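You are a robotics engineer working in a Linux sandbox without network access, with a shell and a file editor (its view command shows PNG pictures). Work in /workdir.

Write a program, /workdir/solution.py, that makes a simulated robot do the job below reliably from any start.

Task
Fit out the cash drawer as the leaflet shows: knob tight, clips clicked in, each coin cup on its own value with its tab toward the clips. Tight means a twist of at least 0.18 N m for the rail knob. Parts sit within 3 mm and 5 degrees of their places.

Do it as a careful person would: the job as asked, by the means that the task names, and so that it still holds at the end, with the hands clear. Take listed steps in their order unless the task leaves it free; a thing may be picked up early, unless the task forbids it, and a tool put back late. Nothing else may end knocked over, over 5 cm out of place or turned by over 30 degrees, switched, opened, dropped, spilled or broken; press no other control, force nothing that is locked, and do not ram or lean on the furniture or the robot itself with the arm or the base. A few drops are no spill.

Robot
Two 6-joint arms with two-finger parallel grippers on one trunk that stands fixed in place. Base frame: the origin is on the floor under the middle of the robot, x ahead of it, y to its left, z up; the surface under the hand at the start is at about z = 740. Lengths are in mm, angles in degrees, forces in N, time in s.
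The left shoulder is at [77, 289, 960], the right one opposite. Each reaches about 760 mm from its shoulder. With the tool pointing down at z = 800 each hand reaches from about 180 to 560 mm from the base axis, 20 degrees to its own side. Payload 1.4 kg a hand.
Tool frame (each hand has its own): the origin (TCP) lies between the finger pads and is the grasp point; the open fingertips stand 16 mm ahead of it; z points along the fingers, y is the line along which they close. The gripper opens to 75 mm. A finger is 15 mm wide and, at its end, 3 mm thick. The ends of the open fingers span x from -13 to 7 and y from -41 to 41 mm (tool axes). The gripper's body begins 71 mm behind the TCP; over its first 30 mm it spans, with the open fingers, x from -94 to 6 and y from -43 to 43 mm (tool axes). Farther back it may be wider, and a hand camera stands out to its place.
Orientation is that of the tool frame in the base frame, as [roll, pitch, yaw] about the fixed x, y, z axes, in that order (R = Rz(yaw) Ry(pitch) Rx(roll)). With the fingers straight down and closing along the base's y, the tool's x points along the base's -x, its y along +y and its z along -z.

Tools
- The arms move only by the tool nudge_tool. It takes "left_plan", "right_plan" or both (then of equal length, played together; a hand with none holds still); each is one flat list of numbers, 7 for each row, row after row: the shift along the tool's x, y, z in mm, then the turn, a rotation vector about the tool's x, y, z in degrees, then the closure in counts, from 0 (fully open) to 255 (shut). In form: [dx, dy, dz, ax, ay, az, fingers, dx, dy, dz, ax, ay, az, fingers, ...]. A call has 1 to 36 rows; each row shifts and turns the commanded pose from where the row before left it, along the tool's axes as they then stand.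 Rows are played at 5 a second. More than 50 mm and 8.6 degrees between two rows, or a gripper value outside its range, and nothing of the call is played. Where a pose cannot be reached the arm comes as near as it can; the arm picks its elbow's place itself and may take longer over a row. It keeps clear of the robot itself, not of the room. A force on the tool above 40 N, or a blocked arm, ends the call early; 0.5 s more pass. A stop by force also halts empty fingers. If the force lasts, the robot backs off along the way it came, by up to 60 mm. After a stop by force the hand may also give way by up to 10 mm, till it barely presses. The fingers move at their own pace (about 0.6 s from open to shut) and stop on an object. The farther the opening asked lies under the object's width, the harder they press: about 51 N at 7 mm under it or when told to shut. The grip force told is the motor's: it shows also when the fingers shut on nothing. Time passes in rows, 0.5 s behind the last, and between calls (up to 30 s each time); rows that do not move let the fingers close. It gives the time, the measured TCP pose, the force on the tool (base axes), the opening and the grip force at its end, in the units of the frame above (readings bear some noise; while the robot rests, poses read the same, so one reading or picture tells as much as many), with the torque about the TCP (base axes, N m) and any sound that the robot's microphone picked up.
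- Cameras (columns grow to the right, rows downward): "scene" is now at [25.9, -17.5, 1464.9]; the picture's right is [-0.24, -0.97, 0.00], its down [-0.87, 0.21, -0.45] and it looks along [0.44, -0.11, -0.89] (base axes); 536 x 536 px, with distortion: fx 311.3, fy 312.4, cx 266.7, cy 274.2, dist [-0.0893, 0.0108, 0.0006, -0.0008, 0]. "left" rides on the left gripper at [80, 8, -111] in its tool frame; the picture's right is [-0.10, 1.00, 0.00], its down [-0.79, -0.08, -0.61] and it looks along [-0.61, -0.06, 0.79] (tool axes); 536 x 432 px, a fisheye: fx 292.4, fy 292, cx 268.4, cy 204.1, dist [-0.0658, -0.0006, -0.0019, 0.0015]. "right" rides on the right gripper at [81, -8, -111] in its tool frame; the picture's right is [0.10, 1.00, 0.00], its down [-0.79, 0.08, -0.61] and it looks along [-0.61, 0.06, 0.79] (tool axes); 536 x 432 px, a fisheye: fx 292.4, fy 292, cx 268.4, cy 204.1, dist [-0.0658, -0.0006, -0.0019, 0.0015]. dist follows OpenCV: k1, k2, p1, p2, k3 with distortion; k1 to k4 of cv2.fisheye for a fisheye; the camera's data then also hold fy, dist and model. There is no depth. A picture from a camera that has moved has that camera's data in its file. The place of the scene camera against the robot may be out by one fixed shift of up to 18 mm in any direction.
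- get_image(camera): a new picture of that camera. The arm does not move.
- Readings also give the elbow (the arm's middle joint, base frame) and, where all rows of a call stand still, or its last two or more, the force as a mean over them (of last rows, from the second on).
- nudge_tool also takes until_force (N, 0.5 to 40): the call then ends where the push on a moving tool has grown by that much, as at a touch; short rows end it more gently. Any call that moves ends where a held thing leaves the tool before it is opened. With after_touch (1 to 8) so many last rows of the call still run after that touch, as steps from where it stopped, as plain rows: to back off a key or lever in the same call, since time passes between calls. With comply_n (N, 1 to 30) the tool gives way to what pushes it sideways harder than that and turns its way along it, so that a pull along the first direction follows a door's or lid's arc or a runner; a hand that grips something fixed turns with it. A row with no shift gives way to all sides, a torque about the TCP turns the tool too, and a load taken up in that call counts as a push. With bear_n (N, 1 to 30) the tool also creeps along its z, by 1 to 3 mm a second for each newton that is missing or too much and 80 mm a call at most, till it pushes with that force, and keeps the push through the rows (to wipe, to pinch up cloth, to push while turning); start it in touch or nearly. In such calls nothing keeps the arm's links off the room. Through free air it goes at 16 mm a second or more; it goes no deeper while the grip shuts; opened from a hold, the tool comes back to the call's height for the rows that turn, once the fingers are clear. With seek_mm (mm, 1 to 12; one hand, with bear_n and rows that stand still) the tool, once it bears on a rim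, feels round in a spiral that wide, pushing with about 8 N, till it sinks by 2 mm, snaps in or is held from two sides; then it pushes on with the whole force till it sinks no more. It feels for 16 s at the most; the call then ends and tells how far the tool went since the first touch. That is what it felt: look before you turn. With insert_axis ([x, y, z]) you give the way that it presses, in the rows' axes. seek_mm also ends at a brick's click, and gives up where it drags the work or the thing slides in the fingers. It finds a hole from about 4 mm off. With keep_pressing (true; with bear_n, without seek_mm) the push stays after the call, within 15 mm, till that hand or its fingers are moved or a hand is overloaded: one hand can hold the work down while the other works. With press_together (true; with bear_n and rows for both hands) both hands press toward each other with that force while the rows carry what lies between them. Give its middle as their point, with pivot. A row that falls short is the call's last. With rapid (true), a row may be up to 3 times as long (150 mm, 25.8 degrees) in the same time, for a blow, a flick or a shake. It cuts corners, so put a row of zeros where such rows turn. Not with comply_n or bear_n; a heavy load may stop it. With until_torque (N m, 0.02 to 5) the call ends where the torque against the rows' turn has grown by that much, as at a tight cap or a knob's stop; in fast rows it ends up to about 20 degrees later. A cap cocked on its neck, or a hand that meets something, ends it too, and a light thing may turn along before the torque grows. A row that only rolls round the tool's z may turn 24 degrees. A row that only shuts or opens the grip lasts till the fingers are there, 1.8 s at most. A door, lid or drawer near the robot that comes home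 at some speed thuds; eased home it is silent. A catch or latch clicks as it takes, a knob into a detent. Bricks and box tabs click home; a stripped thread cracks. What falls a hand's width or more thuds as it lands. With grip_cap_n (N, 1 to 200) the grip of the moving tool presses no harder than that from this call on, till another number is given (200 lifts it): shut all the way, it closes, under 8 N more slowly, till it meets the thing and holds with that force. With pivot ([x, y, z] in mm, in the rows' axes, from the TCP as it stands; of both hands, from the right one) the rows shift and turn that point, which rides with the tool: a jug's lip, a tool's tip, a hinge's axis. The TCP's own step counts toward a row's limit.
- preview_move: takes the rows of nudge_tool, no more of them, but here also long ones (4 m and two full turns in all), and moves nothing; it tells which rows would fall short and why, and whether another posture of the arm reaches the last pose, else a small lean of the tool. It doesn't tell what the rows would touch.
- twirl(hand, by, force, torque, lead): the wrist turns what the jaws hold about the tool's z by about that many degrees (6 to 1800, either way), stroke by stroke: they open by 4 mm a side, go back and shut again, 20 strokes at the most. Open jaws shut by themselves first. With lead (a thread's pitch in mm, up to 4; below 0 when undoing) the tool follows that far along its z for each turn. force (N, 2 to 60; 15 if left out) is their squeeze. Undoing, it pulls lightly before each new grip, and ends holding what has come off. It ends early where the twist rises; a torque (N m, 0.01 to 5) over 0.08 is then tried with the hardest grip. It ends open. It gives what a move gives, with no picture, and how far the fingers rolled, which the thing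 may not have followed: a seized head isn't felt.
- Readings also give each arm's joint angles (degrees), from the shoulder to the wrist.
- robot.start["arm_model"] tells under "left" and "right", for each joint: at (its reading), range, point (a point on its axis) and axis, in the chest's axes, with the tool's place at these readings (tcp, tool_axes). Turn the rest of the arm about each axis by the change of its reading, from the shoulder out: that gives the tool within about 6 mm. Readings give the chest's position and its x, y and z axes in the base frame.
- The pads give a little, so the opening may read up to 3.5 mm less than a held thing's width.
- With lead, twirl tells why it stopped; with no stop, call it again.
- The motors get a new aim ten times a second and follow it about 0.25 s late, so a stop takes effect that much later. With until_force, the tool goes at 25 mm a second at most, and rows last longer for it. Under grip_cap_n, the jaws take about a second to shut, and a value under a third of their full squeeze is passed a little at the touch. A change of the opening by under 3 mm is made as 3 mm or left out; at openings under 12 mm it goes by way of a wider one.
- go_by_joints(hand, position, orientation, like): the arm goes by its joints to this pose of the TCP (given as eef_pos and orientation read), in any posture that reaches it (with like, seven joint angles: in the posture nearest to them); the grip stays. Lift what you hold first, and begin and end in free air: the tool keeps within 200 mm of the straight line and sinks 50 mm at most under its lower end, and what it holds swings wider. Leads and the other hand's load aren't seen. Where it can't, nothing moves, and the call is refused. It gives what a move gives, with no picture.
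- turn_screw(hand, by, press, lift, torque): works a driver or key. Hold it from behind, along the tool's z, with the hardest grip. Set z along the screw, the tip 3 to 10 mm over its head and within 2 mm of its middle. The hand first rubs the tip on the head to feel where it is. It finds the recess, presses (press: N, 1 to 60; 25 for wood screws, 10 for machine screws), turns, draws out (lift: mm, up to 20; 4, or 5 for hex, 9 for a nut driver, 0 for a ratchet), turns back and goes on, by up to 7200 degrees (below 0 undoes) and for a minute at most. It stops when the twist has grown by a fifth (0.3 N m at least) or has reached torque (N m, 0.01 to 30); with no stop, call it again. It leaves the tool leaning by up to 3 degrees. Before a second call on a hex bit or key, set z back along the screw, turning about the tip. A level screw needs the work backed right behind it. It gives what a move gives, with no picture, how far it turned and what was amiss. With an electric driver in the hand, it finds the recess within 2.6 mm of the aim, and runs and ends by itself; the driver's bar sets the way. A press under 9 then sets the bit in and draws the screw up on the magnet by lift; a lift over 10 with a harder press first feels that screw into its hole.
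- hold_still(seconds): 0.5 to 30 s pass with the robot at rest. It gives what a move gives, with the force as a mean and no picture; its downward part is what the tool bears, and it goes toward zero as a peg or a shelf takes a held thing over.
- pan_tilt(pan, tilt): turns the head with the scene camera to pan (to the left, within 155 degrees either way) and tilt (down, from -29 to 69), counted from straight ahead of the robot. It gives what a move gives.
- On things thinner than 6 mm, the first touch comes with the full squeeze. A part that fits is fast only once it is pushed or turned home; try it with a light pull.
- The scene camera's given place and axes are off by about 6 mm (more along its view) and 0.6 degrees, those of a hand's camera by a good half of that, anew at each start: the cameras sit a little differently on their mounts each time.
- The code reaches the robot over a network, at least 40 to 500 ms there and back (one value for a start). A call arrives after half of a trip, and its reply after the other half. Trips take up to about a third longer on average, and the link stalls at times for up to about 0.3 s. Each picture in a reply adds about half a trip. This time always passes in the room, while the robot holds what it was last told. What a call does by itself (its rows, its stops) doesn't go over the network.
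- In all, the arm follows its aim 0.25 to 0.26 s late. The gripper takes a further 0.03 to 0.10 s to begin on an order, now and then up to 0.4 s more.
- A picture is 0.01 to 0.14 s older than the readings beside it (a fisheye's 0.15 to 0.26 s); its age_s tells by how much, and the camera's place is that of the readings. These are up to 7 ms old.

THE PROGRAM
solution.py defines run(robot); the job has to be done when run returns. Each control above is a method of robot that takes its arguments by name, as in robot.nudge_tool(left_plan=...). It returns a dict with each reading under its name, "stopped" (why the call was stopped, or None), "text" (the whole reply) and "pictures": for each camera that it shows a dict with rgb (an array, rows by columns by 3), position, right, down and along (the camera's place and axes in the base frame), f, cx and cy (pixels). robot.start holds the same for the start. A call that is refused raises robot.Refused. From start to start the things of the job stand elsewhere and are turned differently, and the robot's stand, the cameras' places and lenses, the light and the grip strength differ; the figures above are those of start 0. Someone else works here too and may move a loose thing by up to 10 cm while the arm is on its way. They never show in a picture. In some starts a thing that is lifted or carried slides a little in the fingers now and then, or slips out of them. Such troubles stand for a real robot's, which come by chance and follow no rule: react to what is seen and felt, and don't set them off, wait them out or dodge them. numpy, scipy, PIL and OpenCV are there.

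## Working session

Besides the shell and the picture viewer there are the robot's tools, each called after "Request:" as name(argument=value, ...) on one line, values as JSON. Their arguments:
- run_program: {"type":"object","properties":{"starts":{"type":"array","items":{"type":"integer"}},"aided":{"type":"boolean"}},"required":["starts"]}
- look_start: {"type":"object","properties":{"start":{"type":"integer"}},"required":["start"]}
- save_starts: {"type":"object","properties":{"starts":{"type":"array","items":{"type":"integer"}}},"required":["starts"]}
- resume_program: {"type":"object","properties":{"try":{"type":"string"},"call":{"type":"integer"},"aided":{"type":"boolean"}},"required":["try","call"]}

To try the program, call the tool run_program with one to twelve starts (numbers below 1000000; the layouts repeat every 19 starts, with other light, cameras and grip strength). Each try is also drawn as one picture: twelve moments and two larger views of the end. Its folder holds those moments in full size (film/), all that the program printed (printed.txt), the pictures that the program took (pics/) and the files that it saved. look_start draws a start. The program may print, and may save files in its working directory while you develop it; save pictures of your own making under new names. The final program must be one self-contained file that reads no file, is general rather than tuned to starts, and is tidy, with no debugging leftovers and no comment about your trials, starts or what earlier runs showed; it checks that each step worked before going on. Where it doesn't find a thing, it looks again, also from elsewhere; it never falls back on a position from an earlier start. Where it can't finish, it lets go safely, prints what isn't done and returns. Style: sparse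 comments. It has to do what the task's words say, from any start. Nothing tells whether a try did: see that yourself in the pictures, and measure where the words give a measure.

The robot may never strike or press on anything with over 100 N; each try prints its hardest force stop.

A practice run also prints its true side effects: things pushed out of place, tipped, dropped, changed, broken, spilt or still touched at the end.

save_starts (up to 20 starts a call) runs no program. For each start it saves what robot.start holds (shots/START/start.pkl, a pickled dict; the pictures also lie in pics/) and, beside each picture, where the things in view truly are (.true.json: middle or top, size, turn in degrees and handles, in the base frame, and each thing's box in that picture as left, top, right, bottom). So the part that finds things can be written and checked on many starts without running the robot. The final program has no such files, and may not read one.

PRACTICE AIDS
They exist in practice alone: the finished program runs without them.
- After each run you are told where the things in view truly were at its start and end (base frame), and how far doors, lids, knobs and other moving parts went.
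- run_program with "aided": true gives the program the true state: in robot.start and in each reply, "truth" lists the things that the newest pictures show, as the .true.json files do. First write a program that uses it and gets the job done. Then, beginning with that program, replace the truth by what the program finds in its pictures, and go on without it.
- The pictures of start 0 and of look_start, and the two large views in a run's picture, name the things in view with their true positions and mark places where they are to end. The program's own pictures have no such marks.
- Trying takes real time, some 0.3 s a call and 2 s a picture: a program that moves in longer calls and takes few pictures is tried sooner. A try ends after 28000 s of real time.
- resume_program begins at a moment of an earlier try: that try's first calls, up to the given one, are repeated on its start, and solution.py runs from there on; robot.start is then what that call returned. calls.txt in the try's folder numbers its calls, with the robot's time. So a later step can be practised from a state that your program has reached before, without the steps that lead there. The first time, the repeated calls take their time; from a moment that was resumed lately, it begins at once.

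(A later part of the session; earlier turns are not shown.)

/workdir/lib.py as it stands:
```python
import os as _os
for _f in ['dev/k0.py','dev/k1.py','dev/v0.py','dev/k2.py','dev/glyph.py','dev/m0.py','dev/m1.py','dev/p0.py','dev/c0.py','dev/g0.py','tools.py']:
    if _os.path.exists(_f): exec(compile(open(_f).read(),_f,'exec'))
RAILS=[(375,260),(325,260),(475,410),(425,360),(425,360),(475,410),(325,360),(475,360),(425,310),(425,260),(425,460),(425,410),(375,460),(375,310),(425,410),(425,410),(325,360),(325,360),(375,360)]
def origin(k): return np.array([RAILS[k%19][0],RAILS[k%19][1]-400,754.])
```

```bash
cd /workdir && cat dev/a1.py dev/m0.py dev/m1.py; cat lg.sh; grep -n "white cup\|stock" runs/027_start10/log.txt | cut -c1-220 | head -60
```

```text
class Trouble(Exception):
    """A step did not work out."""


def lowest(bodies):
    return min(apply(T, model.corners)[:, 2].min() for model, T in bodies)


def in_axes(R, root):
    return np.kron(np.eye(2), R) @ root


class Arm:
    """One arm with its camera. Poses named W are the hand's true ones, in the station's frame."""

    def __init__(self, cell, name):
        self.cell, self.name, self.side = cell, name, 1 if name == "left" else -1
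        self.read(cell.robot.start)
        self.mount = self.stated_mount = inv(self.reading) @ View(cell.robot.start["pictures"][name]).T
        self.mount_root = in_axes(self.mount[:3, :3], spread((3, 3, 7), 0.4))
        self.rest = inverse(self.side, pose((300, 520 * self.side, 930), hand_down(30 * self.side)))
        self.aim, self.trim, self.closure, self.gain = self.reading, np.zeros(6), 0.0, np.ones(3)
        self.posture = self.held = self.grip = self.width = None

    def read(self, reply):
        R = Rotation.from_euler("xyz", reply[self.name + "_orientation"], degrees=True).as_matrix()
        self.reading = pose(reply[self.name + "_eef_pos"], R)
        self.q, self.gap = inverse(self.side, self.reading), reply[self.name + "_finger_gap"]
        self.force, self.torque = np.array(reply[self.name + "_force"]), np.array(reply[self.name + "_torque"])

    @property
    def W(self):
        return self.posture.true(self.q)

    def bodies(self, W, gap=None):
        held = [(self.held.part.model, W @ self.grip)] if self.held else []
        return hand_at(W, self.gap if gap is None else gap) + held

    def order(self, W):
        """The pose to command for the hand to be at W."""
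        for share in (1, 0.5, 0):
            q = self.posture.joints(twist(share * self.trim, W[:3, 3]) @ W)
            if slack(q) > 0:
                return forward(self.side, q)
        raise Trouble("out of reach")

    def play(self, poses, gaps=None, pace=45.0, swing=8.4, **options):
        """Plays commanded poses, each with an opening or None. Tells why the arm stopped early, if it did."""
        rows, last = [], self.aim
        for T, gap in zip(poses, gaps or [None] * len(poses)):
            if gap is not None:
                self.closure = float(np.clip(255 - gap * 255 / 75, 0, 255))
            far, turn = gap_between(last, T)
            count = max(1, math.ceil(far / pace), math.ceil(turn / swing))
            rows += [(blend(last, T, (i + 1) / count), self.closure) for i in range(count)]
            last = T
        for first in range(0, len(rows), 36):
            plan, last = [], self.aim
            for T, closure in rows[first:first + 36]:
                step, last = inv(last) @ T, T
                plan += [*map(float, step[:3, 3]), *map(float, rotvec(step[:3, :3])), closure]
            reply = self.cell.call("nudge_tool", **{self.name + "_plan": plan}, **options)
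            self.aim = self.reading if reply["stopped"] else last
            if reply["stopped"]:
                log("STOP", self.name, reply["stopped"])  #D
                return reply["stopped"]

    def glide(self, W, gap=None, pace=25.0, **options):
        return self.play([self.order(W)], [gap], pace, **options)

    def miss(self, W):
        here = self.W
        return np.r_[W[:3, 3] - here[:3, 3], rotvec(W[:3, :3] @ here[:3, :3].T)]

    def correct(self, W, gain=1.0):
        """Lets later commands make up for what the hand now lacks of W."""
        self.trim = np.clip(self.trim + self.miss(W) * np.repeat((gain, 0.7), 3), *np.outer((-1, 1), np.repeat((7, 2), 3)))

    def above(self, W, way, far):
        """The pose that far from W along the way, drawn toward the shoulder if it is out of reach."""
        inward = unit((apply(self.posture.base, self.posture.foot) - W[:3, 3]) * (1, 1, 0))
        poses = (shifted(W, way * far + inward * far * pull) for pull in (0, 0.1, 0.2, 0.35, 0.6, 1, -0.3, -0.6))
        return next((U for U in poses if slack(self.posture.joints(U)) > 1), W)

    def raised(self, W, height):
        up = max(0.0, height - lowest(self.bodies(W)))
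        return [self.above(W, Z, min(up, 30)), self.above(W, Z, up)]

    def arc(self, A, B):
        """Hand poses from A to B with the joints turning evenly."""
        first, last = self.posture.joints(A), self.posture.joints(B)
        count = max(1, math.ceil(np.abs(last - first).max() / 7.5))
        while True:
            path = [self.posture.true(first + (last - first) * i / count) for i in range(count + 1)]
            if all(far < 44 and turn < 8.2 for far, turn in map(gap_between, path, path[1:])):
                return path[1:]
            count += 1

    def routes(self, A, B):
        """Ways from A to B as rise, passage and descent, plain ones first."""
        far, turn = gap_between(A, B)
        if far < 130 and turn < 35:
            yield [], [blend(A, B, t) for t in np.linspace(0, 1, int(far / 20 + turn / 6) + 2)[1:]], []
        for height in (92, 140, 200):
            rise, descent = self.raised(A, height), self.raised(B, height)[::-1]
            yield rise, self.arc(rise[-1], descent[0]), descent[1:] + [B]
            middle = (self.posture.joints(rise[-1]) + self.posture.joints(descent[0])) / 2
            middle[1:5] = 20, 85, 60, 0
            middle = self.posture.true(middle)
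            yield rise, self.arc(rise[-1], middle) + self.arc(middle, descent[0]), descent[1:] + [B]

    def travel(self, W, gap=None):
        """Goes to W by a way that is clear of all that is known."""
        self.trim, start = np.zeros(6), self.W
        if slack(self.posture.joints(W)) < 0.5:
            raise Trouble("out of reach")
        if slack(self.q) < 0.5:
            start = self.posture.true(np.clip(np.nan_to_num(self.q, nan=30), LOW + (1, 1, 23, 1, 1, 1), HIGH - 1))
        others, wide = self.cell.obstacles(self), max(self.gap, gap or 0)

        def free(U):
            return clearance(self.bodies(U, wide), others, 14)

        for rise, passage, descent in self.routes(start, W):
            need = min(12, free(rise[-1] if rise else start) - 1, free(passage[-1]) - 1)
            if all(slack(self.posture.joints(U)) > 0.3 for U in rise + passage + descent) and all(
                    free(U) >= max(need, 3 if rise else 1) for U in passage):
                path = rise + (passage if rise else passage[-1:]) + descent
                path = [U for U, before in zip(path, [start] + path) if max(gap_between(U, before)) > 0.3] or [W]
                stopped = self.play([self.order(U) for U in path], [None] * min(len(rise), len(path) - 1) + [gap] * len(path))
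                self.check_hold()
                if not stopped and np.linalg.norm(self.miss(W)[:3]) > 14:
                    self.aim = self.reading
                    stopped = self.glide(W)
                if stopped or np.linalg.norm(self.miss(W)[:3]) > 14:
                    raise Trouble(stopped or "the arm fell short")
                return
        raise Trouble("no free way")

    @property
    def parked(self):
        return np.abs(self.q - self.rest).max() < 5

    def park(self):
        if not self.parked:
            self.travel(self.posture.true(self.rest))

    def close(self, thing, hold):
        """Grips the thing, which the pads then centre and square."""
        self.play([self.aim], [0])
        log("closed", self.gap, hold.width)  #D
        if not max(0.5, hold.width - (14 if hold.rough else 4.5)) < self.gap < hold.width + 3:
            self.play([self.aim], [max(hold.gap, self.gap + 6)])
            raise Trouble("the fingers missed it")
        pads = inv(self.W) @ thing.T @ hold.G
        turn = np.degrees(np.cross(pads[:3, 1], Y)) * (not hold.rough)
        square = twist(np.r_[0, -apply(pads, 12 * Z)[1], 0, turn], apply(pads, 12 * Z))
        self.held, self.grip, self.width = thing, square @ pads @ inv(hold.G), self.gap

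    def check_hold(self):
        if self.held and self.gap < max(0.45, 0.4 * self.width - 1):
            self.held.T, self.held.sure, self.held = self.W @ self.grip, False, None
            raise Trouble("it slipped out")

    def withdraw(self, way, far=42):
        W, self.trim = self.W, np.zeros(6)
        self.play([self.order(self.above(W, way, far * share)) for share in (0.5, 1)], None, 15)

    def picture(self):
        time.sleep(0.25)
        view = View(self.cell.call("get_image", camera=self.name)["pictures"][self.name])
        self.reading = view.T @ inv(self.stated_mount)
        self.q = inverse(self.side, self.reading)
        return view

    def calibrate(self):
        """Finds how the camera sits on the hand from the fingers in a picture."""
        view = self.picture()
        view.T = self.mount
        fit = Fit([(view, [(BOARD, inv(self.W))])], [(make_hand(round(self.gap, 1)), HERE)], self.mount[:3, 3], self.mount_root, spacing=3)
        log("mount", self.name, self.mount_root @ fit.z, fit.support, fit.seen)  #D
        if fit.support > 0.35:
            z, information = fit.tempered(40)
            self.mount = inv(twist(self.mount_root @ z, self.mount[:3, 3])) @ self.mount
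            self.mount_root = self.mount_root @ np.linalg.cholesky(np.linalg.inv(information))
        return fit.support > 0.35

    def look(self, marks=None):
        """A picture, with the camera placed by the marks in it: by default the board and the drawer."""
        view, cell = self.picture(), self.cell
        marks = cell.fixed[:2] if marks is None else marks
        for again in (False, True) if marks else ():
            W = self.posture.foresee(self.q)
            view.T = W @ self.mount
            others = [body for body in cell.seen(None, self) if all(body[0] is not model for model, _ in marks)]
            vague = np.linalg.norm(self.posture.root[:3]) > 6
            fit = Fit([(view, others)], marks, W[:3, 3], self.posture.root, starts=6 if vague else 3)
            view.placed = fit.seen > (120 if vague else 20) and fit.support > (0.42 if vague else 0.3)
            log("look", self.name, W[:3, 3], "fix", self.posture.root @ fit.z, "sup %.2f" % fit.support, fit.seen, view.placed)  #D
            if view.placed:
                z, information = fit.tempered(30)
                self.posture.learn(-z, information)
            if view.placed or again or fit.seen < 150:
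                break
            self.posture.doubt(5, 0.7)
        view.T = self.W @ self.mount
        if self.held:
            self.held.T = self.W @ self.grip
        self.gain = balance(view, cell.seen(None, self), self.gain)
        return view


# The station's frame lies on the mat under the drawer, with x toward the clips and y to the left.
TABLE, FLOOR, LEDGE, RAIL_TOP, RAIL_X, STUD_TOP = -14.0, 4.3, 43.3, 53.3, 114.5, 63.1
MAT = (-162.5, 162.5, -427.5, 427.5)
COLUMNS = (112.5, 37.5, -37.5, -112.5)
HOLDER_SOCKETS = (212, 256, 300, 344)
CUP_ROWS = ((-52.3, ("white", "grey", "red", "blue")), (-103.4, ("orange", "green", "yellow", "purple")))


def circle(x, y, z, r):
    return [(x + r * math.cos(a), y + r * math.sin(a), z) for a in np.arange(12) * math.pi / 6]


def square(x, y, z, r):
    return [(x - r, y - r, z), (x + r, y - r, z), (x + r, y + r, z), (x - r, y + r, z)]


def make_board():
    m = Model().box(-230, 480, -720, 720, -40, TABLE, "table", False)
    m.box(*MAT, -1, 0, "mat").box(*MAT, TABLE, -1, "wood", False)
    for s in (1, -1):
        m.box(-10.7, 10.7, s * 154.6, s * 162.6, 0, 7.3, "wood")
        for x, out in ((-136.3, -1), (132.7, 1)):
            m.box(x, x + 8 * out, s * 132.8, s * 162.6, 0, 7.3, "wood")
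            m.box(x, x - 21.8 * out, s * 154.6, s * 162.6, 0, 7.3, "wood")
        m.box(s * 70, s * 80, 382, 418, 0, 8, "wood")
        for y in (215, 255, 295):
            for x in (-129.7, -39.5):
                m.box(x - 5.7, x + 5.7, y + s * 2.5, y + s * 8.8, 0, 10.5, "wood")
    m.box(-144.3, -136.3, -10.7, 10.7, 0, 7.3, "wood").box(123.5, 147.5, 196, 360, 0, 47, "wood")
    for y in HOLDER_SOCKETS:
        m.outline(square(135.5, y, 47, 5.9), Z, "hole")
    return m.done()


def make_drawer():
    m = Model().box(-128, 131.9, -153.8, 153.8, 0, FLOOR, "drawer").box(-135.5, -128, -153.4, 153.4, 0, 45.1, "front")
    m.box(-27.7, -25.1, -150.1, 150.1, FLOOR, 37.3, "drawer").box(104.2, 131.9, -150.1, 150.1, FLOOR, LEDGE, "drawer")
    m.box(-78.9, -76.9, -150.1, 150.1, FLOOR, 11.1, "drawer")
    for s in (1, -1):
        m.box(-128, 131.9, s * 150.1, s * 153.8, FLOOR, LEDGE, "drawer")
        for y0, y1 in ((2.7, 72.3), (77.7, 150.1)):
            m.box(-25.1, -19, s * y0, s * y1, FLOOR, 37.3, "drawer").box(98.2, 104.2, s * y0, s * y1, FLOOR, LEDGE, "drawer")
        m.rod((RAIL_X, s * 141, LEDGE), (RAIL_X, s * 141, 51.8), 2.3, "steel")
    for y in (-75, 0, 75):
        m.box(-128, -27.7, y - 1, y + 1, FLOOR, 11.1, "drawer")
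    m.rod((RAIL_X, 0, LEDGE), (RAIL_X, 0, STUD_TOP), 3, "steel")
    for row, x in zip(LABELS, (0.3, -52.2, -103.3)):
        for text, y in zip(row, COLUMNS):
            write(m, text, x, y, FLOOR, {3: 15.4, 4: 13.1}.get(len(text), 18.45), "print")
    return m.done()


def make_rail():
    m = Model().box(-149.6, 149.6, -13.9, 13.9, 0, 10, "steel")
    for x in COLUMNS:
        m.outline(square(x, 0, 10, 5.2), Z, "hole").outline(square(x, 0, 0, 5.2)[::-1], -Z, "hole")
    for x in (-140.9, 0, 140.9):
        m.outline(circle(x, 0, 10, 3.4), Z, "hole").outline(circle(x, 0, 0, 3.4)[::-1], -Z, "hole")
    return m.done()


def make_knob():
    m = Model().rod((0, 0, 0), (0, 0, 12.3), 7.8, "knob", 16).rod((0, 0, 12.3), (0, 0, 25.8), 13, "knob", 20)
    return m.outline(circle(0, 0, 25.8, 3), Z, "hole").outline(circle(0, 0, 0, 3)[::-1], -Z, "hole").done()


def make_clip():
    m = Model().box(-10.6, 10.6, -8.45, 8.45, 0.6, 17.4, "clip").box(-4.85, 4.85, -4.85, 4.85, -8, 0.6, "clip")
    for y in (6, -6):
        m.rod((-10.6, y, 10.3), (-26.1, y, 10.3), 0.95, "steel", 8).rod((-26.1, y, 10.3), (-78.3, y, -40), 0.95, "steel", 8)
    return m.rod((-78.3, -10.4, -40), (-78.3, 10.4, -40), 4.95, "clip").done()


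def make_cup(paint):
    def ring(inset, r, z):
        return [(sx * (23.05 - inset - r) + r * math.cos(a), sy * (35.2 - inset - r) + r * math.sin(a), z)
                for k, (sx, sy) in enumerate(((1, 1), (-1, 1), (-1, -1), (1, -1)))
                for a in np.radians(90 * k + np.array([0, 45, 90]))]

    m = Model().loft(ring(3.5, 1.4, 0), ring(3.3, 1.4, 4), paint)
    lower, upper = (ring(1, 3, 0), ring(3.5, 1.4, 0)), (ring(0, 3, 29.5), ring(2.5, 1.4, 29.5))
    for k in range(12):
        m.loft(*([outer[k - 1], outer[k], inner[k], inner[k - 1]] for outer, inner in (lower, upper)), paint)
    return m.box(19.6, 23.15, -15.8, 15.8, 29.5, 51.5, paint).done()


def make_leaflet():
    foot = np.array([(0, -210, 0), (0, 210, 0), (3, 210, 0), (3, -210, 0)], float)
    return Model().loft(foot, foot + (142, 0, 266), "paper").done(10)


FINGER = ((16, -6.5, 5.05, 3.9), (-14, -28.5, 7.55, 7.4), (-52.5, -47.5, 10.75, 19.9), (-62, -58, 11.55, 22))


@functools.cache
def make_hand(gap):
    m = Model()
    for s in (1, -1):
        cuts = [[(x, s * (gap / 2 + y), z) for x, y in ((x0, 0.9), (x1, 0.9), (x1, t), (x0, t))] for z, x0, x1, t in FINGER]
        for lower, upper in zip(cuts, cuts[1:]):
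            m.loft(lower, upper, "hand")
    m.box(-94, 14, -gap / 2 - 26, gap / 2 + 26, -80, -57, "hand", False).box(-94, 8, -54, 54, -105, -70, "hand", False)
    return m.box(-80, -8, -36, 36, -230, -100, "hand", False).done()


def make_finger(side):
    m = Model()
    cuts = [[(x, side * y, z) for x, y in ((x0, 0), (x1, 0), (x1, t), (x0, t))] for z, x0, x1, t in FINGER]
    for lower, upper in zip(cuts, cuts[1:]):
        m.loft(lower, upper, "hand")
    return m.done()


def make_palm():
    """Body, camera and wrist, with some room to spare."""
    m = Model().box(-96, 11, -46, 46, -102, -66, "hand").box(-10, 85, -17, 17, -134, -116, "hand")
    m.rod((88, -21, -121), (88, 21, -121), 18, "hand", 8).rod((-44, 0, -100), (-44, 0, -150), 36, "hand", 8)
    return m.rod((-44, 0, -150), (-44, 0, -215), 60, "hand", 8).done(8)


FINGERS, PALM = (make_finger(1), make_finger(-1)), make_palm()


def hand_at(W, gap):
    return [(FINGERS[0], shifted(W, W[:3, 1] * gap / 2)), (FINGERS[1], shifted(W, -W[:3, 1] * gap / 2)), (PALM, W)]


BOARD, DRAWER, LEAFLET = make_board(), make_drawer(), make_leaflet()
HERE = np.eye(4)


class Part:
    """A kind of loose part: its model, the solids that show its colour, the ways it can lie and a fee for laying it so."""

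    def __init__(self, kind, model, paint, rests, fees, turns, hulls=None, mass=None):
        self.kind, self.model, self.paint, self.rests, self.turns = kind, model, paint, rests, turns
        self.stands = [(rest, fee) for rest, fee in zip(rests, fees) if fee is not None]
        hulls = hulls or [corners for _, corners, its in model.solids if its == PAINT[paint]]
        self.hulls = sorted(hulls, key=lambda corners: -np.ptp(corners, axis=0).prod())
        self.anchor = (self.hulls[0].min(0) + self.hulls[0].max(0)) / 2
        self.mass = self.anchor if mass is None else np.array(mass, float)


def cup_part(paint):
    model = make_cup(paint)
    body = np.vstack([corners for _, corners, _ in model.solids[1:-1]])
    rests = [np.eye(3), ry(90), ry(-90), rx(90), rx(-90), ry(-153)]
    return Part("cup", model, paint, rests, (0, 3, 3), 360, [np.unique(body, axis=0), model.solids[-1][1]])


DIVIDER = Part("divider", Model().box(-64, 64, -1.95, 1.95, 0, 39, "divider").done(), "divider", [np.eye(3), rx(90)], (None, 0), 180)
RAIL = Part("rail", make_rail(), "steel", [np.eye(3), rx(90)], (0,), 180)
KNOB = Part("knob", make_knob(), "knob", [np.eye(3), rx(180), rx(90), rx(70)], (0, 3, 2), 360, mass=(0, 0, 16))
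CLIP = Part("clip", make_clip(), "clip", [rx(90.7), rx(-90.7), ry(24.3), rx(180)], (0, 0, 0), 360, mass=(-25, 0, -5))
CUPS = {paint: cup_part(paint) for _, paints in CUP_ROWS for paint in paints}
HOMES = {DIVIDER: [pose((-85, y, 0)) for y in (215, 255, 295)], RAIL: [pose((0, 400, 8))],
         CLIP: [pose((135.4, y, 47.7), ry(-2.1)) for y in HOLDER_SOCKETS]}
SOCKETS = [pose((RAIL_X, y, RAIL_TOP + 1.5)) for y in COLUMNS]


class Thing:
    """One loose part: where it is believed to be, whether a hand's camera has seen it there, whether it is fitted."""

    def __init__(self, part, name, T=None):
        self.part, self.name, self.T = part, name, T
        self.sure = self.done = self.fast = False

    @property
    def body(self):
        return self.part.model, self.T

    @property
    def at_home(self):
        return any(max(difference(self.part, self.T, home)) < 5 for home in HOMES.get(self.part, ()))

    @property
    def centre(self):
        return apply(self.T, self.part.model.middle)
#!/bin/bash
# lg.sh <run_start> from to [pattern] [width]
awk -v a=$2 -v b=$3 '{n=substr($2,2)+0} n>=a && n<=b' runs/$1/log.txt | grep -E "${4:-.}" | cut -c1-${5:-190}
24:37 #23 glimpse white cup <0.83 sup0.62 n82 col0.94 bl0.11 sh1.00 [  37.7 -431.4   -1.6] r[21.3 -0.3 -1.8]>
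49:71 #29 track white cup <0.65 sup0.55 n208 col0.71 bl0.14 sh0.67 [  36.3 -432.4   -2. ] r[20.2  0.8 -3.2]>
50:71 #29 detect white cup <0.65 sup0.55 n208 col0.71 bl0.14 sh0.67 [  36.3 -432.4   -2. ] r[20.2  0.8 -3.2]> <0.65 sup0.55 n208 col0.71 bl0.14 sh0.67 [  36.3 -432.4   -2. ] r[20.2  0.8 -3.2]>
356:470 #285 track white cup <0.66 sup0.50 n159 col0.82 bl0.15 sh0.57 [  36.5 -435.8   -2.4] r[18.7  0.4 -1.3]>
411:546 #331 PLAN white cup <right c1.68 tilt47 tip[23.5 -0.  39.9] y[-0.  1. -0.] gap48> -> <right c1.00 tilt45 tip[23.5  0.  39.9] y[0. 1. 0.] gap48> goal[-52.3 112.5   4.3] r[0. 0. 0.]
413:552 #333 track white cup <0.39 sup0.52 n411 col0.30 bl0.19 sh0.93 [  35.9 -434.7   -2.3] r[19.2  1.4 -4. ]>
414:552 #333 detect white cup <0.39 sup0.52 n411 col0.30 bl0.19 sh0.93 [  35.9 -434.7   -2.3] r[19.2  1.4 -4. ]> <0.54 sup0.57 n202 col0.52 bl0.10 sh0.32 [  -6.9 -432.7   -1.4] r[ -0.8 -32.8 175.6]>
416:552 #333 TROUBLE white cup it is not in sight
418:558 #335 track white cup <0.84 sup0.75 n351 col0.81 bl0.14 sh1.00 [  35.4 -434.    -1.4] r[19.8  1.2 -2.9]>
419:558 #335 detect white cup <0.84 sup0.75 n351 col0.81 bl0.14 sh1.00 [  35.4 -434.    -1.4] r[19.8  1.2 -2.9]> <0.84 sup0.75 n351 col0.81 bl0.14 sh1.00 [  35.4 -434.    -1.4] r[19.8  1.2 -2.9]>
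421:558 #335 PLAN white cup <right c3.17 tilt47 tip[23.5 -0.  39.9] y[-0.  1. -0.] gap48> -> <right c1.00 tilt45 tip[23.5  0.  39.9] y[0. 1. 0.] gap48> goal[-52.3 112.5   4.3] r[0. 0. 0.]
423:564 #337 track white cup <0.42 sup0.54 n417 col0.32 bl0.18 sh0.93 [  36.2 -436.3   -2.1] r[18.8  0.3 -4.2]>
424:564 #337 detect white cup <0.42 sup0.54 n417 col0.32 bl0.18 sh0.93 [  36.2 -436.3   -2.1] r[18.8  0.3 -4.2]> <0.61 sup0.61 n188 col0.60 bl0.09 sh0.30 [  -7.3 -433.7   -1.5] r[  0.9 -30.5 174.6]>
426:564 #337 PLAN white cup <right c0.79 tilt10 tip[-21.6  19.   16.8] y[-1.  0.  0.] gap18> -> <right c0.46 tilt30 tip[-21.6  19.   16.8] y[-1.  0.  0.] gap18> goal[-52.3 112.5   4.3] r[0. 0. 0.]
428:571 #339 track white cup <-0.02 sup0.20 n427 col0.00 bl0.11 sh1.00 [  -7.8 -432.7   -1.6] r[  0.2 -33.5 175.9]>
429:571 #339 detect white cup <-0.02 sup0.20 n427 col0.00 bl0.11 sh1.00 [  -7.8 -432.7   -1.6] r[  0.2 -33.5 175.9]>
430:571 #339 TROUBLE white cup it is not in sight
432:576 #341 track white cup <-0.06 sup0.22 n345 col-0.08 bl0.13 sh1.00 [  -7.2 -430.9   -1.6] r[ -0.6 -34.  175.1]>
433:576 #341 detect white cup <-0.06 sup0.22 n345 col-0.08 bl0.13 sh1.00 [  -7.2 -430.9   -1.6] r[ -0.6 -34.  175.1]> <0.88 sup0.67 n332 col0.96 bl0.11 sh1.00 [  35.9 -432.5   -1.1] r[19.8  0.1 -2.9]>
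435:576 #341 PLAN white cup <right c3.20 tilt48 tip[23.5 -0.  39.9] y[-0.  1.  0.] gap48> -> <right c1.00 tilt45 tip[23.5  0.  39.9] y[0. 1. 0.] gap48> goal[-52.3 112.5   4.3] r[0. 0. 0.]
437:582 #343 track white cup <0.40 sup0.53 n412 col0.31 bl0.19 sh0.94 [  36.1 -435.3   -2.1] r[19.4  0.6 -4. ]>
438:582 #343 detect white cup <0.40 sup0.53 n412 col0.31 bl0.19 sh0.94 [  36.1 -435.3   -2.1] r[19.4  0.6 -4. ]> <0.57 sup0.59 n194 col0.55 bl0.09 sh0.31 [  -6.6 -432.9   -1.9] r[ -1.3 -31.  174.6]>
440:582 #343 PLAN white cup <right c0.79 tilt10 tip[-21.6   3.   16.8] y[-1.  0.  0.] gap18> -> <right c0.47 tilt30 tip[-21.6   3.   16.8] y[-1.  0.  0.] gap18> goal[-52.3 112.5   4.3] r[0. 0. 0.]
442:589 #345 track white cup <-0.01 sup0.23 n393 col-0.03 bl0.12 sh1.00 [  -7.8 -428.2   -0.6] r[ -0.3 -36.1 175.9]>
443:589 #345 detect white cup <-0.01 sup0.23 n393 col-0.03 bl0.12 sh1.00 [  -7.8 -428.2   -0.6] r[ -0.3 -36.1 175.9]>
444:589 #345 TROUBLE white cup it is not in sight
446:594 #347 track white cup <-0.07 sup0.21 n353 col-0.09 bl0.13 sh1.00 [  -7.7 -430.9   -1.1] r[  2.  -34.3 175.4]>
447:594 #347 detect white cup <-0.07 sup0.21 n353 col-0.09 bl0.13 sh1.00 [  -7.7 -430.9   -1.1] r[  2.  -34.3 175.4]> <0.89 sup0.68 n330 col0.96 bl0.10 sh1.00 [  36.1 -432.5   -1.2] r[19.7  0.2 -3. ]>
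449:594 #347 PLAN white cup <right c3.20 tilt48 tip[23.5 -0.  39.9] y[0. 1. 0.] gap48> -> <right c1.00 tilt45 tip[23.5  0.  39.9] y[0. 1. 0.] gap48> goal[-52.3 112.5   4.3] r[0. 0. 0.]
451:600 #349 track white cup <0.42 sup0.56 n416 col0.30 bl0.18 sh0.93 [  34.6 -435.2   -2. ] r[19.2  1.9 -3.6]>
452:600 #349 detect white cup <0.42 sup0.56 n416 col0.30 bl0.18 sh0.93 [  34.6 -435.2   -2. ] r[19.2  1.9 -3.6]> <0.56 sup0.57 n203 col0.55 bl0.09 sh0.30 [  -9.4 -432.5    0.6] r[  0.4 -32.9 175.5]>
454:600 #349 PLAN white cup <right c0.90 tilt1 tip[-21.6 -13.7  16.5] y[-1. -0. -0.] gap18> -> <right c0.47 tilt22 tip[-21.6 -13.7  16.5] y[-1.  0.  0.] gap18> goal[-52.3 112.5   4.3] r[0. 0. 0.]
456:607 #351 track white cup <-0.02 sup0.21 n352 col-0.01 bl0.12 sh0.95 [  -8.  -433.7   -1.5] r[  0.5 -33.7 175.9]>
457:607 #351 detect white cup <-0.02 sup0.21 n352 col-0.01 bl0.12 sh0.95 [  -8.  -433.7   -1.5] r[  0.5 -33.7 175.9]>
458:607 #351 TROUBLE white cup it is not in sight
460:612 #353 track white cup <-0.07 sup0.21 n321 col-0.09 bl0.13 sh1.00 [  -7.  -431.2   -1.4] r[ -0.7 -34.1 175.4]>
461:612 #353 detect white cup <-0.07 sup0.21 n321 col-0.09 bl0.13 sh1.00 [  -7.  -431.2   -1.4] r[ -0.7 -34.1 175.4]> <0.85 sup0.63 n334 col0.96 bl0.11 sh1.00 [  36.3 -432.4   -1.2] r[19.8  0.2 -3.1]>
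463:612 #353 PLAN white cup <right c3.20 tilt48 tip[23.5 -0.  39.9] y[-0.  1. -0.] gap48> -> <right c1.00 tilt45 tip[23.5  0.  39.9] y[0. 1. 0.] gap48> goal[-52.3 112.5   4.3] r[0. 0. 0.]
465:618 #355 track white cup <0.41 sup0.56 n408 col0.30 bl0.19 sh0.94 [  37.1 -434.    -2.8] r[18.9  1.  -5.7]>
466:618 #355 detect white cup <0.41 sup0.56 n408 col0.30 bl0.19 sh0.94 [  37.1 -434.    -2.8] r[18.9  1.  -5.7]> <0.55 sup0.57 n204 col0.56 bl0.09 sh0.30 [  -7.3 -432.3   -1.3] r[  0.8 -31.2 174.7]>
468:618 #355 PLAN white cup <right c0.78 tilt10 tip[-21.6  19.   16.8] y[-1.  0.  0.] gap18> -> <right c0.46 tilt30 tip[-21.6  19.   16.8] y[-1.  0.  0.] gap18> goal[-52.3 112.5   4.3] r[0. 0. 0.]
470:625 #357 track white cup <-0.06 sup0.18 n406 col-0.02 bl0.11 sh1.00 [  -7.5 -436.4   -1.3] r[ -0.4 -33.4 175.7]>
471:625 #357 detect white cup <-0.06 sup0.18 n406 col-0.02 bl0.11 sh1.00 [  -7.5 -436.4   -1.3] r[ -0.4 -33.4 175.7]>
472:625 #357 TROUBLE white cup it is not in sight
474:630 #359 track white cup <-0.08 sup0.20 n352 col-0.09 bl0.13 sh1.00 [  -7.4 -430.7   -1.1] r[  1.3 -33.8 175.2]>
475:630 #359 detect white cup <-0.08 sup0.20 n352 col-0.09 bl0.13 sh1.00 [  -7.4 -430.7   -1.1] r[  1.3 -33.8 175.2]> <0.90 sup0.69 n327 col0.97 bl0.10 sh1.00 [  36.2 -432.4   -1.1] r[19.8  0.2 -2.8]>
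477:630 #359 PLAN white cup <right c1.70 tilt48 tip[23.5  0.  39.9] y[0. 1. 0.] gap48> -> <right c1.00 tilt45 tip[23.5  0.  39.9] y[0. 1. 0.] gap48> goal[-52.3 112.5   4.3] r[0. 0. 0.]
479:636 #361 track white cup <0.36 sup0.50 n417 col0.28 bl0.19 sh0.94 [  35.4 -434.9   -1.9] r[19.6  0.8 -4.1]>
480:636 #361 detect white cup <0.36 sup0.50 n417 col0.28 bl0.19 sh0.94 [  35.4 -434.9   -1.9] r[19.6  0.8 -4.1]> <0.46 sup0.51 n87 col0.45 bl0.11 sh0.30 [ -24.9 -451.5   30.9] r[-157.5   11.8  -38.4]>
482:636 #361 TROUBLE white cup it is not in sight
484:642 #363 track white cup <0.83 sup0.75 n351 col0.80 bl0.15 sh1.00 [  35.7 -433.9   -1.5] r[19.8  1.3 -3.1]>
485:642 #363 detect white cup <0.83 sup0.75 n351 col0.80 bl0.15 sh1.00 [  35.7 -433.9   -1.5] r[19.8  1.3 -3.1]> <0.83 sup0.75 n351 col0.80 bl0.15 sh1.00 [  35.7 -433.9   -1.4] r[19.8  1.3 -3.1]>
487:642 #363 PLAN white cup <right c3.16 tilt47 tip[23.5  0.  39.9] y[0. 1. 0.] gap48> -> <right c1.00 tilt45 tip[23.5  0.  39.9] y[0. 1. 0.] gap48> goal[-52.3 112.5   4.3] r[0. 0. 0.]
489:650 #365 track white cup <0.44 sup0.58 n419 col0.33 bl0.19 sh0.91 [  34.9 -434.1   -1.5] r[20.6  1.1 -2.6]>
490:650 #365 detect white cup <0.44 sup0.58 n419 col0.33 bl0.19 sh0.91 [  34.9 -434.1   -1.5] r[20.6  1.1 -2.6]> <0.63 sup0.62 n188 col0.66 bl0.09 sh0.28 [  -7.3 -432.2   -1.4] r[  0.6 -31.  174.7]>
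492:650 #365 PLAN white cup <right c0.79 tilt10 tip[-21.6   3.   16.8] y[-1.  0.  0.] gap18> -> <right c0.47 tilt30 tip[-21.6   3.   16.8] y[-1.  0.  0.] gap18> goal[-52.3 112.5   4.3] r[0. 0. 0.]
494:657 #367 track white cup <-0.06 sup0.18 n387 col-0.02 bl0.12 sh0.99 [  -7.7 -436.9   -2.8] r[  1.1 -28.9 175.8]>
495:657 #367 detect white cup <-0.06 sup0.18 n387 col-0.02 bl0.12 sh0.99 [  -7.7 -436.9   -2.8] r[  1.1 -28.9 175.8]>
496:657 #367 TROUBLE white cup it is not in sight
498:662 #369 track white cup <-0.07 sup0.21 n347 col-0.08 bl0.13 sh1.00 [  -7.4 -430.8   -1. ] r[  1.6 -34.4 175.4]>
```

```bash
cd /workdir && cat dev/p0.py; python show.py 027_start10 333 335 m=01 s=1.2 c=2
```

```text
def plan_view(view, T, z, xs, ys):
    """The picture as it lies on the plane z of the frame T."""
    grid = np.stack(np.meshgrid(xs, ys, indexing="ij") + (np.full((len(xs), len(ys)), z),), -1)
    uv = view.project(apply(T, grid)).astype(np.float32)
    return cv2.remap(view.smooth, uv, None, cv2.INTER_LINEAR, borderMode=cv2.BORDER_REPLICATE)


def find_station(view, height):
    """Fit of the board and the drawer to a picture of the scene camera; height is the mat's, roughly."""
    def features(rgb):
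        logs = np.log(np.asarray(rgb, np.float32) + 8)
        return np.stack([np.clip(logs[..., 2] - logs[..., 0], -0.8, 0.6), 0.6 * logs[..., 1]], -1)

    xs, ys = np.arange(-200, 201, 8.0), np.arange(-470, 471, 8.0)
    x, y = np.meshgrid(xs, ys, indexing="ij")
    paint = np.where((np.abs(x) < MAT[1]) & (y > MAT[2]) & (y < MAT[3]), PAINT["mat"], PAINT["table"])
    paint[(np.abs(x) < 133) & (np.abs(y) < 154)] = PAINT["drawer"]
    pattern, found = features(COLOURS[paint]), []
    for yaw in range(-40, 41, 5):
        T = pose((430, 0, height), rz(yaw))
        picture = features(plan_view(view, T, 0, np.arange(-480, 481, 8.0), np.arange(-790, 791, 8.0)))
        _, score, _, (column, row) = cv2.minMaxLoc(cv2.matchTemplate(picture, pattern, cv2.TM_CCOEFF_NORMED))
        found.append((score, T @ pose((8 * row - 280, 8 * column - 320, 0))))
    fits = []
    for _, T in sorted(found, key=lambda f: -f[0])[:2]:
        for root in (spread((9, 9, 14), (0.7, 0.7, 2.5)), spread((4, 4, 8), 0.6)):
            fit = Fit([(view, [])], [(BOARD, T), (DRAWER, T)], T[:3, 3], root)
            T = fit.T
        fits.append(fit)
    return max(fits, key=lambda f: f.support)


def pixel_grid(view, step):
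    return np.stack(np.meshgrid(np.arange(0.0, view.width, step), np.arange(0.0, view.height, step)), -1)


def balance(view, bodies, gain):
    """Gives the view colour-true pictures by the mat's known colour; gain serves if the mat is hardly seen."""
    uv = pixel_grid(view, 9).reshape(-1, 2)
    uv = uv[view.inside(uv, 8)]
    soft = cv2.GaussianBlur(view.smooth, (0, 0), 0.8)
    on_mat = uv[cast(bodies, view.T[:3, 3], view.rays(uv))[1] == PAINT["mat"]].astype(int)
    colours = soft[on_mat[:, 1], on_mat[:, 0]] + 1
    if len(colours) > 50:
        usual = np.median(colours / colours[:, 1:2], 0)
        colours = colours[np.abs(np.log(colours / colours[:, 1:2] / usual)).max(1) < 0.07]
    if len(colours) > 40:
        gain = COLOURS[PAINT["mat"]] / np.median(colours / colours[:, 1:2], 0) / np.percentile(colours[:, 1], 65)
    logs = np.log(soft * gain.astype(np.float32) + 10)
    red, blue = logs[..., 0] - logs[..., 1], logs[..., 2] - logs[..., 1]
    view.hue, view.chroma = np.degrees(np.arctan2(blue, red)), np.hypot(red, blue)
    view.light = logs[..., 1] - math.log(COLOURS[PAINT["mat"], 1] + 10)
    return gain


# Hue, its tolerance and the least chroma, in the plane of log(red / green) and log(blue / green).
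HUES = {"red": (2, 24, 0.32), "knob": (2, 24, 0.32), "purple": (68, 26, 0.3), "blue": (128, 22, 0.38),
        "clip": (130, 22, 0.36), "green": (-147, 35, 0.25), "yellow": (-84, 12, 0.42), "orange": (-44, 15, 0.5)}
SHADES = {"white": (-0.25, 2.0), "grey": (-1.2, 0.15), "divider": (-0.7, 0.8), "steel": (-0.8, 2.0)}


def likeness(view, paint):
    """From -1 to 1 for each pixel: how much it looks like that paint."""
    if paint in HUES:
        hue, width, least = HUES[paint]
        like = np.minimum((width - np.abs(wrap(view.hue - hue))) / 5, (view.chroma - least) / 0.08)
    else:
        low, high = SHADES[paint]
        along = view.chroma * np.cos(np.radians(view.hue - 130))
        like = np.minimum(np.minimum((0.115 - along) / 0.04, (0.22 - view.chroma) / 0.06),
                          np.minimum(view.light - low, high - view.light) / 0.15)
    return np.clip(like, -1, 1).astype(np.float32)


def find_leaflet(view, others):
    def rim(out):
        side = [(t, s * (210 + out)) for t in np.linspace(0.1, 0.9, 6) for s in (1, -1)]
        foot = [(-out / 300, y) for y in np.linspace(-190, 190, 12)]
        return np.array([(142 * t, y, 266 * t) for t, y in side + foot])

    like, found = likeness(view, "white"), []
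    places = np.stack(np.meshgrid(np.arange(170, 400, 6.0), np.arange(-240, 241, 10.0), TABLE), -1).reshape(-1, 1, 3)
    for yaw in range(-24, 25, 3):
        uv = view.project(places + np.vstack([rim(-10), rim(10)]) @ rz(yaw).T).astype(np.float32)
        scores = cv2.remap(like, uv, None, cv2.INTER_LINEAR) @ np.repeat((1, -1), 24) / 48
        found.append((scores.max(), pose(places[scores.argmax(), 0], rz(yaw))))
    score, T = max(found, key=lambda f: f[0])
    if score > 0.3:
        return Fit([(view, others)], [(LEAFLET, T)], T[:3, 3], spread((4, 5, 0.01), (0.01, 2, 1.5))).T


class Relief:
    """Heights of what loose parts can lie on."""

    def __init__(self, bodies):
        self.heights = np.full((350, 750), TABLE, np.float32)
        solids = [apply(T, corners) for model, T in bodies for _, corners, _ in model.solids]
        for corners in sorted(solids, key=lambda c: c[:, 2].max()):
            hull = cv2.convexHull(np.round((corners[:, 1::-1] + (750, 300)) * 8).astype(np.int32))
            cv2.fillConvexPoly(self.heights, hull, float(corners[:, 2].max()), shift=4)
        self.heights = np.minimum(self.heights, cv2.erode(self.heights, np.ones((2, 2))) + 40)
        self.feet = cv2.erode(self.heights, np.ones((5, 5)))

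    def at(self, P, lenient=False):
        """Lenient: points that stick in a step's side count as beside it."""
        cell = np.clip(np.round((P[..., :2] + (300, 750)) / 2).astype(int), 0, (349, 749))
        heights, feet = (z[cell[..., 0], cell[..., 1]] for z in (self.heights, self.feet))
        return np.where(lenient & (heights - P[..., 2] > 5), feet, heights)

    def settle(self, part, T, eye):
        """The pose in which the part comes to rest from T, kept on the line of sight."""
        for _ in range(5):
            P, mass = apply(T, part.model.points), apply(T, part.mass)
            lifts = np.c_[np.ones(len(P)), P[:, 1] - mass[1], mass[0] - P[:, 0]]
            up, *tilt = linprog(X, -lifts, P[:, 2] - self.at(P, True), bounds=[(None, None)] + [(-0.12, 0.12)] * 2).x
            sight = unit(mass - eye)
            T = twist(np.r_[sight * up / min(sight[2], -0.3), np.degrees(tilt), 0], mass) @ T
            if abs(up) < 0.3 and np.abs(tilt).max() < 0.01:
                break
        return T

    def on_ray(self, part, R, origin, ray):
        """Poses, turned by R with the anchor on the ray, that stand on the ground or on what juts from it."""
        points = (part.model.points - part.anchor) @ R.T
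        points = points[np.argsort(points[:, 2])][::max(1, len(points) // 120)]
        low = points[0, 2]
        levels = np.array([TABLE, 0.0, FLOOR, 11.0, 37.3, LEDGE, RAIL_TOP])
        places = origin + ray * (levels[:, None] - low - origin[2]) / min(ray[2], -0.05)
        sunk = self.at(places[:, None] + points) - (places[:, None] + points)[..., 2]
        stands = (sunk.max(1) > -2) & ((sunk > 3).mean(1) < np.where(levels < 1, 0.3, 0.12))
        return [pose(p - R @ part.anchor, R) for p in places[stands]]


def silhouette(view, part, T, corner, scale, shape):
    mask = np.zeros(shape, np.uint8)
    for hull in part.hulls:
        uv = (view.project(apply(T, hull)) - corner) * scale
        cv2.fillConvexPoly(mask, cv2.convexHull(np.round(np.clip(uv, -3000, 3000) * 16).astype(np.int32)), 1, shift=4)
    return mask


def appearance(view, part, T, others):
    """How well the part's colour fills its outline, how ill its shading suits its faces, and the share in sight."""
    uv = view.project(apply(T, np.vstack(part.hulls)))
    corner, size = uv.min(0), np.minimum(np.ptp(uv, axis=0), 900)
    scale = min(1.0, 60 / size.max())
    corner, shape = np.round(corner - 6 / scale), tuple((size[::-1] * scale + 12).astype(int))
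    inner = silhouette(view, part, T, corner, scale, shape)
    outer = cv2.dilate(inner, np.ones((7, 7))) - cv2.dilate(inner, np.ones((3, 3)))
    rows, columns = np.nonzero(inner + outer)
    uv, own = np.round(np.c_[columns, rows] / scale + corner), inner[rows, columns] > 0
    eye, rays = view.T[:3, 3], view.rays(uv)
    depth, paint, _ = cast(others, eye, rays)
    its, its_paint, normal = cast([(part.model, T)], eye, rays)
    around = ~own
    own &= its_paint == PAINT[part.paint]
    seen = own & view.inside(uv) & (depth > its - 4)
    around &= view.inside(uv) & (paint != PAINT["hand"]) & ~akin(paint, part.paint)
    if seen.sum() < 8:
        return 0.0, 1.0, 0.0
    at = np.clip(uv[:, 1], 0, view.height - 1).astype(int), np.clip(uv[:, 0], 0, view.width - 1).astype(int)
    like = likeness(view, part.paint)[at] / 2 + 0.5
    local = apply(inv(T), eye + rays[seen] * its[seen, None])
    hollow = (part.kind == "cup") & (np.abs(local[:, 0]) < 21) & (np.abs(local[:, 1]) < 33.2) & (local[:, 2] > 3)
    n = normal[seen]
    causes = np.c_[n[:, 2], -1.0 * hollow * (local[:, 2] < 29), n[:, :2], -n[:, :2], np.ones(len(n)), -np.ones(len(n))]
    light = np.log(view.smooth[at][seen].max(1) + 10)
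    blotchy = np.abs(causes @ nnls(causes, light, maxiter=500)[0] - light).mean()
    return float(like[seen].mean() - like[around].sum() / max(outer.sum(), 1)), float(blotchy), seen.sum() / own.sum()


def akin(paints, paint):
    for family in (("red", "knob"), ("blue", "clip"), ("white", "grey", "divider", "steel", "front", "paper", "drawer", "hand")):
        if paint in family:
            return np.isin(paints, [PAINT[name] for name in family])
    return paints == PAINT[paint]


class Sighting:
    """A part fitted to a view from a guess of its pose."""

    def __init__(self, view, part, T, others, root, pivot=None):
        pivot = apply(T, part.model.middle) if pivot is None else pivot
        self.fit = Fit([(view, others)], [(part.model, T)], pivot, root, True, 2, 3.0)
        self.part, self.T = part, self.fit.T
        self.colour, self.blotchy, self.share = appearance(view, part, self.T, others)
        self.score = (self.fit.support + 0.7 * self.colour - self.blotchy * (0.5 if part is CLIP else 1)) / 1.4
        self.score -= 0.4 * max(0.0, 0.42 - self.fit.support)
        self.score *= min(1.0, self.fit.seen / 25) * min(1.0, 0.75 + self.share / 2)

    @property
    def rank(self):
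        return self.score + 0.07 * (self.part.kind == "cup" and self.T[2, 2] > 0.8)


def track(view, part, T, others):
    """The part's free fit near T, repeated while it gets better."""
    best = Sighting(view, part, T, others, spread(2, 2.5))
    for _ in range(3):
        again = Sighting(view, part, best.T, others, spread(2, 2.5)) if best.score < 0.8 else best
        if again.score < best.score + 0.015:
            break
        best = again
    return best


def grounded(view, sighting, others, relief):
    """The sighting brought to rest on what lies under it; it counts less if the picture doesn't agree with that."""
    part, T = sighting.part, sighting.T
    for home in HOMES.get(part, []) + SOCKETS * (part is CLIP):
        if max(difference(part, T, home)) < 7:
            home = home if T[:3, 0] @ home[:3, 0] > 0 else home @ pose(R=rz(180))
            return Sighting(view, part, home, others, spread((1.5, 1, 0.3), (0.7, 0.5, 1)))
    rest = relief.settle(part, T, view.T[:3, 3])
    if max(difference(part, T, rest)) < 28:
        rested = Sighting(view, part, rest, others, spread((1.5, 1.5, 0.5), (0.7, 0.7, 2)))
        if rested.score > sighting.score - 0.06:
            return rested
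    sighting.score -= 0.06 + min(0.1, difference(part, T, rest)[0] / 100)
    return sighting


def blobs(view, part, others, near=None, within=1e4):
    """Middles of the patches of the part's colour that known things don't account for, largest first."""
    like = likeness(view, part.paint)
    grid = pixel_grid(view, 3)
    rays = view.rays(grid.reshape(-1, 2))
    eye = view.T[:3, 3]
    depth, paint, _ = cast(others, eye, rays)
    hit = eye + rays * depth[:, None]
    astray = (depth > 2000) | (hit[:, 0] > 340) | (np.abs(hit[:, 1]) > 640) | ~view.inside(grid.reshape(-1, 2))
    astray |= np.isin(paint, (PAINT["hand"], PAINT["paper"]))
    known = akin(paint, part.paint) & ((paint != PAINT["drawer"]) | (part.paint != "white"))

    def spread_out(mask, by):
        mask = cv2.resize(mask.reshape(grid.shape[:2]).astype(np.uint8), None, fx=3, fy=3, interpolation=cv2.INTER_NEAREST)
        return cv2.dilate(np.roll(mask, (-1, -1), (0, 1)), np.ones((by, by)))[:view.height, :view.width] > 0

    like[spread_out(astray | known, 5 if view.fisheye else 3)] = 0
    high = spread_out(hit[:, 2] > 22, 1)
    like[high] = np.maximum(like[high], 0)
    mask = (like > 0.2).astype(np.uint8)
    if part.paint in SHADES:
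        mask = cv2.morphologyEx(mask, cv2.MORPH_OPEN, np.ones((5, 5) if view.fisheye else (3, 3)))
    mask = cv2.morphologyEx(mask, cv2.MORPH_CLOSE, np.ones((3, 3)))
    _, _, stats, middles = cv2.connectedComponentsWithStats(mask)
    face = np.prod(np.sort(np.ptp(part.hulls[0], axis=0))[1:])
    found = []
    for area, uv in zip(stats[1:, 4], middles[1:]):
        spot = view.at_height(uv, 12.0)
        share = area * (np.linalg.norm(spot - eye) / view.f[0]) ** 2 / face
        if share > 0.15 and area > 5 and (near is None or np.linalg.norm(spot[:2] - near[:2]) < within):
            found.append((abs(math.log(share / 1.5)), uv))
    return like, [uv for _, uv in sorted(found, key=lambda f: f[0])]


def guesses(view, part, like, uv, relief, turns):
    """Poses near the pixel uv whose outline best covers the part's colour, best first."""
    eye, ray = view.T[:3, 3], view.rays(uv)
    size = np.linalg.norm(part.model.corners - part.anchor, axis=1).max()
    per_mm = view.f[0] / np.linalg.norm(view.at_height(uv, 25.0) - eye) * 1.15
    scale = min(1.0, (55 if part.kind == "clip" else 36) / (size * per_mm))
    half = int(size * per_mm * scale) + 2
    slip = int(np.ptp(part.hulls[0], axis=0).max() * 0.4 * per_mm * scale) + 1
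    origin = uv * scale - half - slip
    patch = cv2.warpAffine(cv2.GaussianBlur(like, (0, 0), 0.4 / scale), np.array([[scale, 0, -origin[0]], [0, scale, -origin[1]]]), (2 * (half + slip) + 1,) * 2)
    found = []
    for R in turns:
        for T in relief.on_ray(part, R, eye, ray):
            mask = silhouette(view, part, T, uv - half / scale, scale, (2 * half + 1,) * 2).astype(np.float32)
            _, score, _, at = cv2.minMaxLoc(cv2.matchTemplate(patch, mask, cv2.TM_CCORR))
            anchor = apply(T, part.anchor)
            found.append((score, shifted(T, view.at_height(uv + (np.array(at) - slip) / scale, anchor[2]) - anchor)))
    return sorted(found, key=lambda f: -f[0])


def difference(part, A, B):
    """Distance and angle between two poses of a part, leaving out the turns that change nothing."""
    apart = float(np.linalg.norm(apply(A, part.model.middle) - apply(B, part.model.middle)))
    if part.kind == "knob":
        return apart, math.degrees(math.acos(np.clip(A[:3, 2] @ B[:3, 2], -1, 1)))
    if part.turns == 180:
        return apart, math.degrees(math.acos(min(1.0, np.abs((A[:3, :2] * B[:3, :2]).sum(0)).min())))
    return apart, gap_between(A, B)[1]


def lying_poses(view, part, like, uv, relief, thorough):
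    """Likely poses of a part seen at the pixel uv, each with a bonus for being usual."""
    spot, leans = view.at_height(uv, 12.0), [np.eye(3)]
    yaws = np.arange(0, part.turns, {"knob": 30, "cup": 15}.get(part.kind, 7.5))
    for axis, edge, out in ((0, MAT[1], Y), (0, MAT[0], -Y), (1, MAT[2], X), (1, MAT[3], -X)):
        if part.kind == "cup" and abs(spot[axis] - edge) < 50:
            leans.append(rot(out * 19))
    if thorough:
        leans += [rot(rz(a) @ X * b) for a in range(0, 360, 60) for b in (20, 40)]
    lists = []
    for rest in part.rests:
        turns = yaws[:1] if part.kind == "knob" and abs(rest[2, 2]) > 0.9 else yaws
        lists.append(guesses(view, part, like, uv, relief, [lean @ rz(yaw) @ rest for lean in leans for yaw in turns]))
    most = max([ranked[0][0] for ranked in lists if ranked], default=0)
    for index, ranked in enumerate(lists):
        usual, tried = index == 0 and part.kind != "clip", []
        for fill, T in ranked[:40]:
            room = len(tried) < (4 if usual or thorough else 2)
            if room and fill > (0.7 if usual else 0.85) * most and all(max(difference(part, T, U)) > 14 for U in tried):
                tried.append(T)
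                yield T, 0.05 * usual


def spanning_poses(view, head, rollers, relief):
    """Poses of a clip with its head at one pixel and its roller at one of some others."""
    def places(uv, up):
        spots = [view.at_height(uv, level + up) for level in (TABLE, 0.0, FLOOR, 11.0, LEDGE, RAIL_TOP)]
        return [p for p in spots if any(abs(relief.at(p + 7 * e) + up - p[2]) < 2 for e in (X, -X, Y, -Y))]

    def frame(axis, beside):
        across = unit(np.cross(beside, axis))
        return np.c_[axis, across, np.cross(axis, across)]

    span = CLIP.hulls[1].mean(0) - CLIP.anchor
    pairs = [(abs(np.linalg.norm(b - a) - np.linalg.norm(span)), k, a, b)
             for k, roller in enumerate(rollers) for a in places(head, 12.0) for b in places(roller, 8.0)]
    tried = set()
    for wrong, k, a, b in sorted(pairs, key=lambda p: p[0]):
        if wrong < 14 and k not in tried and len(tried) < 2:
            tried.add(k)
            for roll in range(0, 360, 30):
                R = frame(unit(b - a), Z) @ rx(roll) @ frame(unit(span), Y).T
                yield pose((a + b) / 2 - R @ (CLIP.anchor + span / 2), R), 0.0


def detect(view, part, others, relief, near=None, within=1e4, thorough=False):
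    """Sightings of the part in a view, one for each patch of its colour, best first."""
    like, spots = blobs(view, part, others, near, within)
    found = []
    for uv in spots[:6 if part.kind == "clip" else 3]:
        pixel = view.f[0] / np.linalg.norm(view.at_height(uv, 12.0) - view.T[:3, 3])
        taken = [view.project(apply(s.T, hull.mean(0))) for s in found if s.score > 0.6 for hull in part.hulls]
        if any(np.linalg.norm(at - uv) < 10 * pixel for at in taken):
            continue
        sources = [lying_poses(view, part, like, uv, relief, thorough)]
        if part is CLIP:
            sources.insert(0, spanning_poses(view, uv, spots, relief))
        best = []
        for source in sources:
            if not best or best[0].score < 0.72:
                root = spread((2.5, 2.5, 3), (3.5, 3.5, 5))
                tried = [(Sighting(view, part, T, others, root), bonus) for T, bonus in source]
                tried = [s for s, _ in sorted(tried, key=lambda t: -t[0].score - t[1])]
                tried = [s for k, s in enumerate(tried[:4]) if s.score > tried[0].score - 0.1
                         and all(max(difference(part, s.T, before.T)) > 6 for before in tried[:k])]
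                best += [grounded(view, track(view, part, s.T, others), others, relief) for s in tried]
                best.sort(key=lambda s: -s.rank)
        found += best[:1]
    return sorted(found, key=lambda s: -s.score)
```

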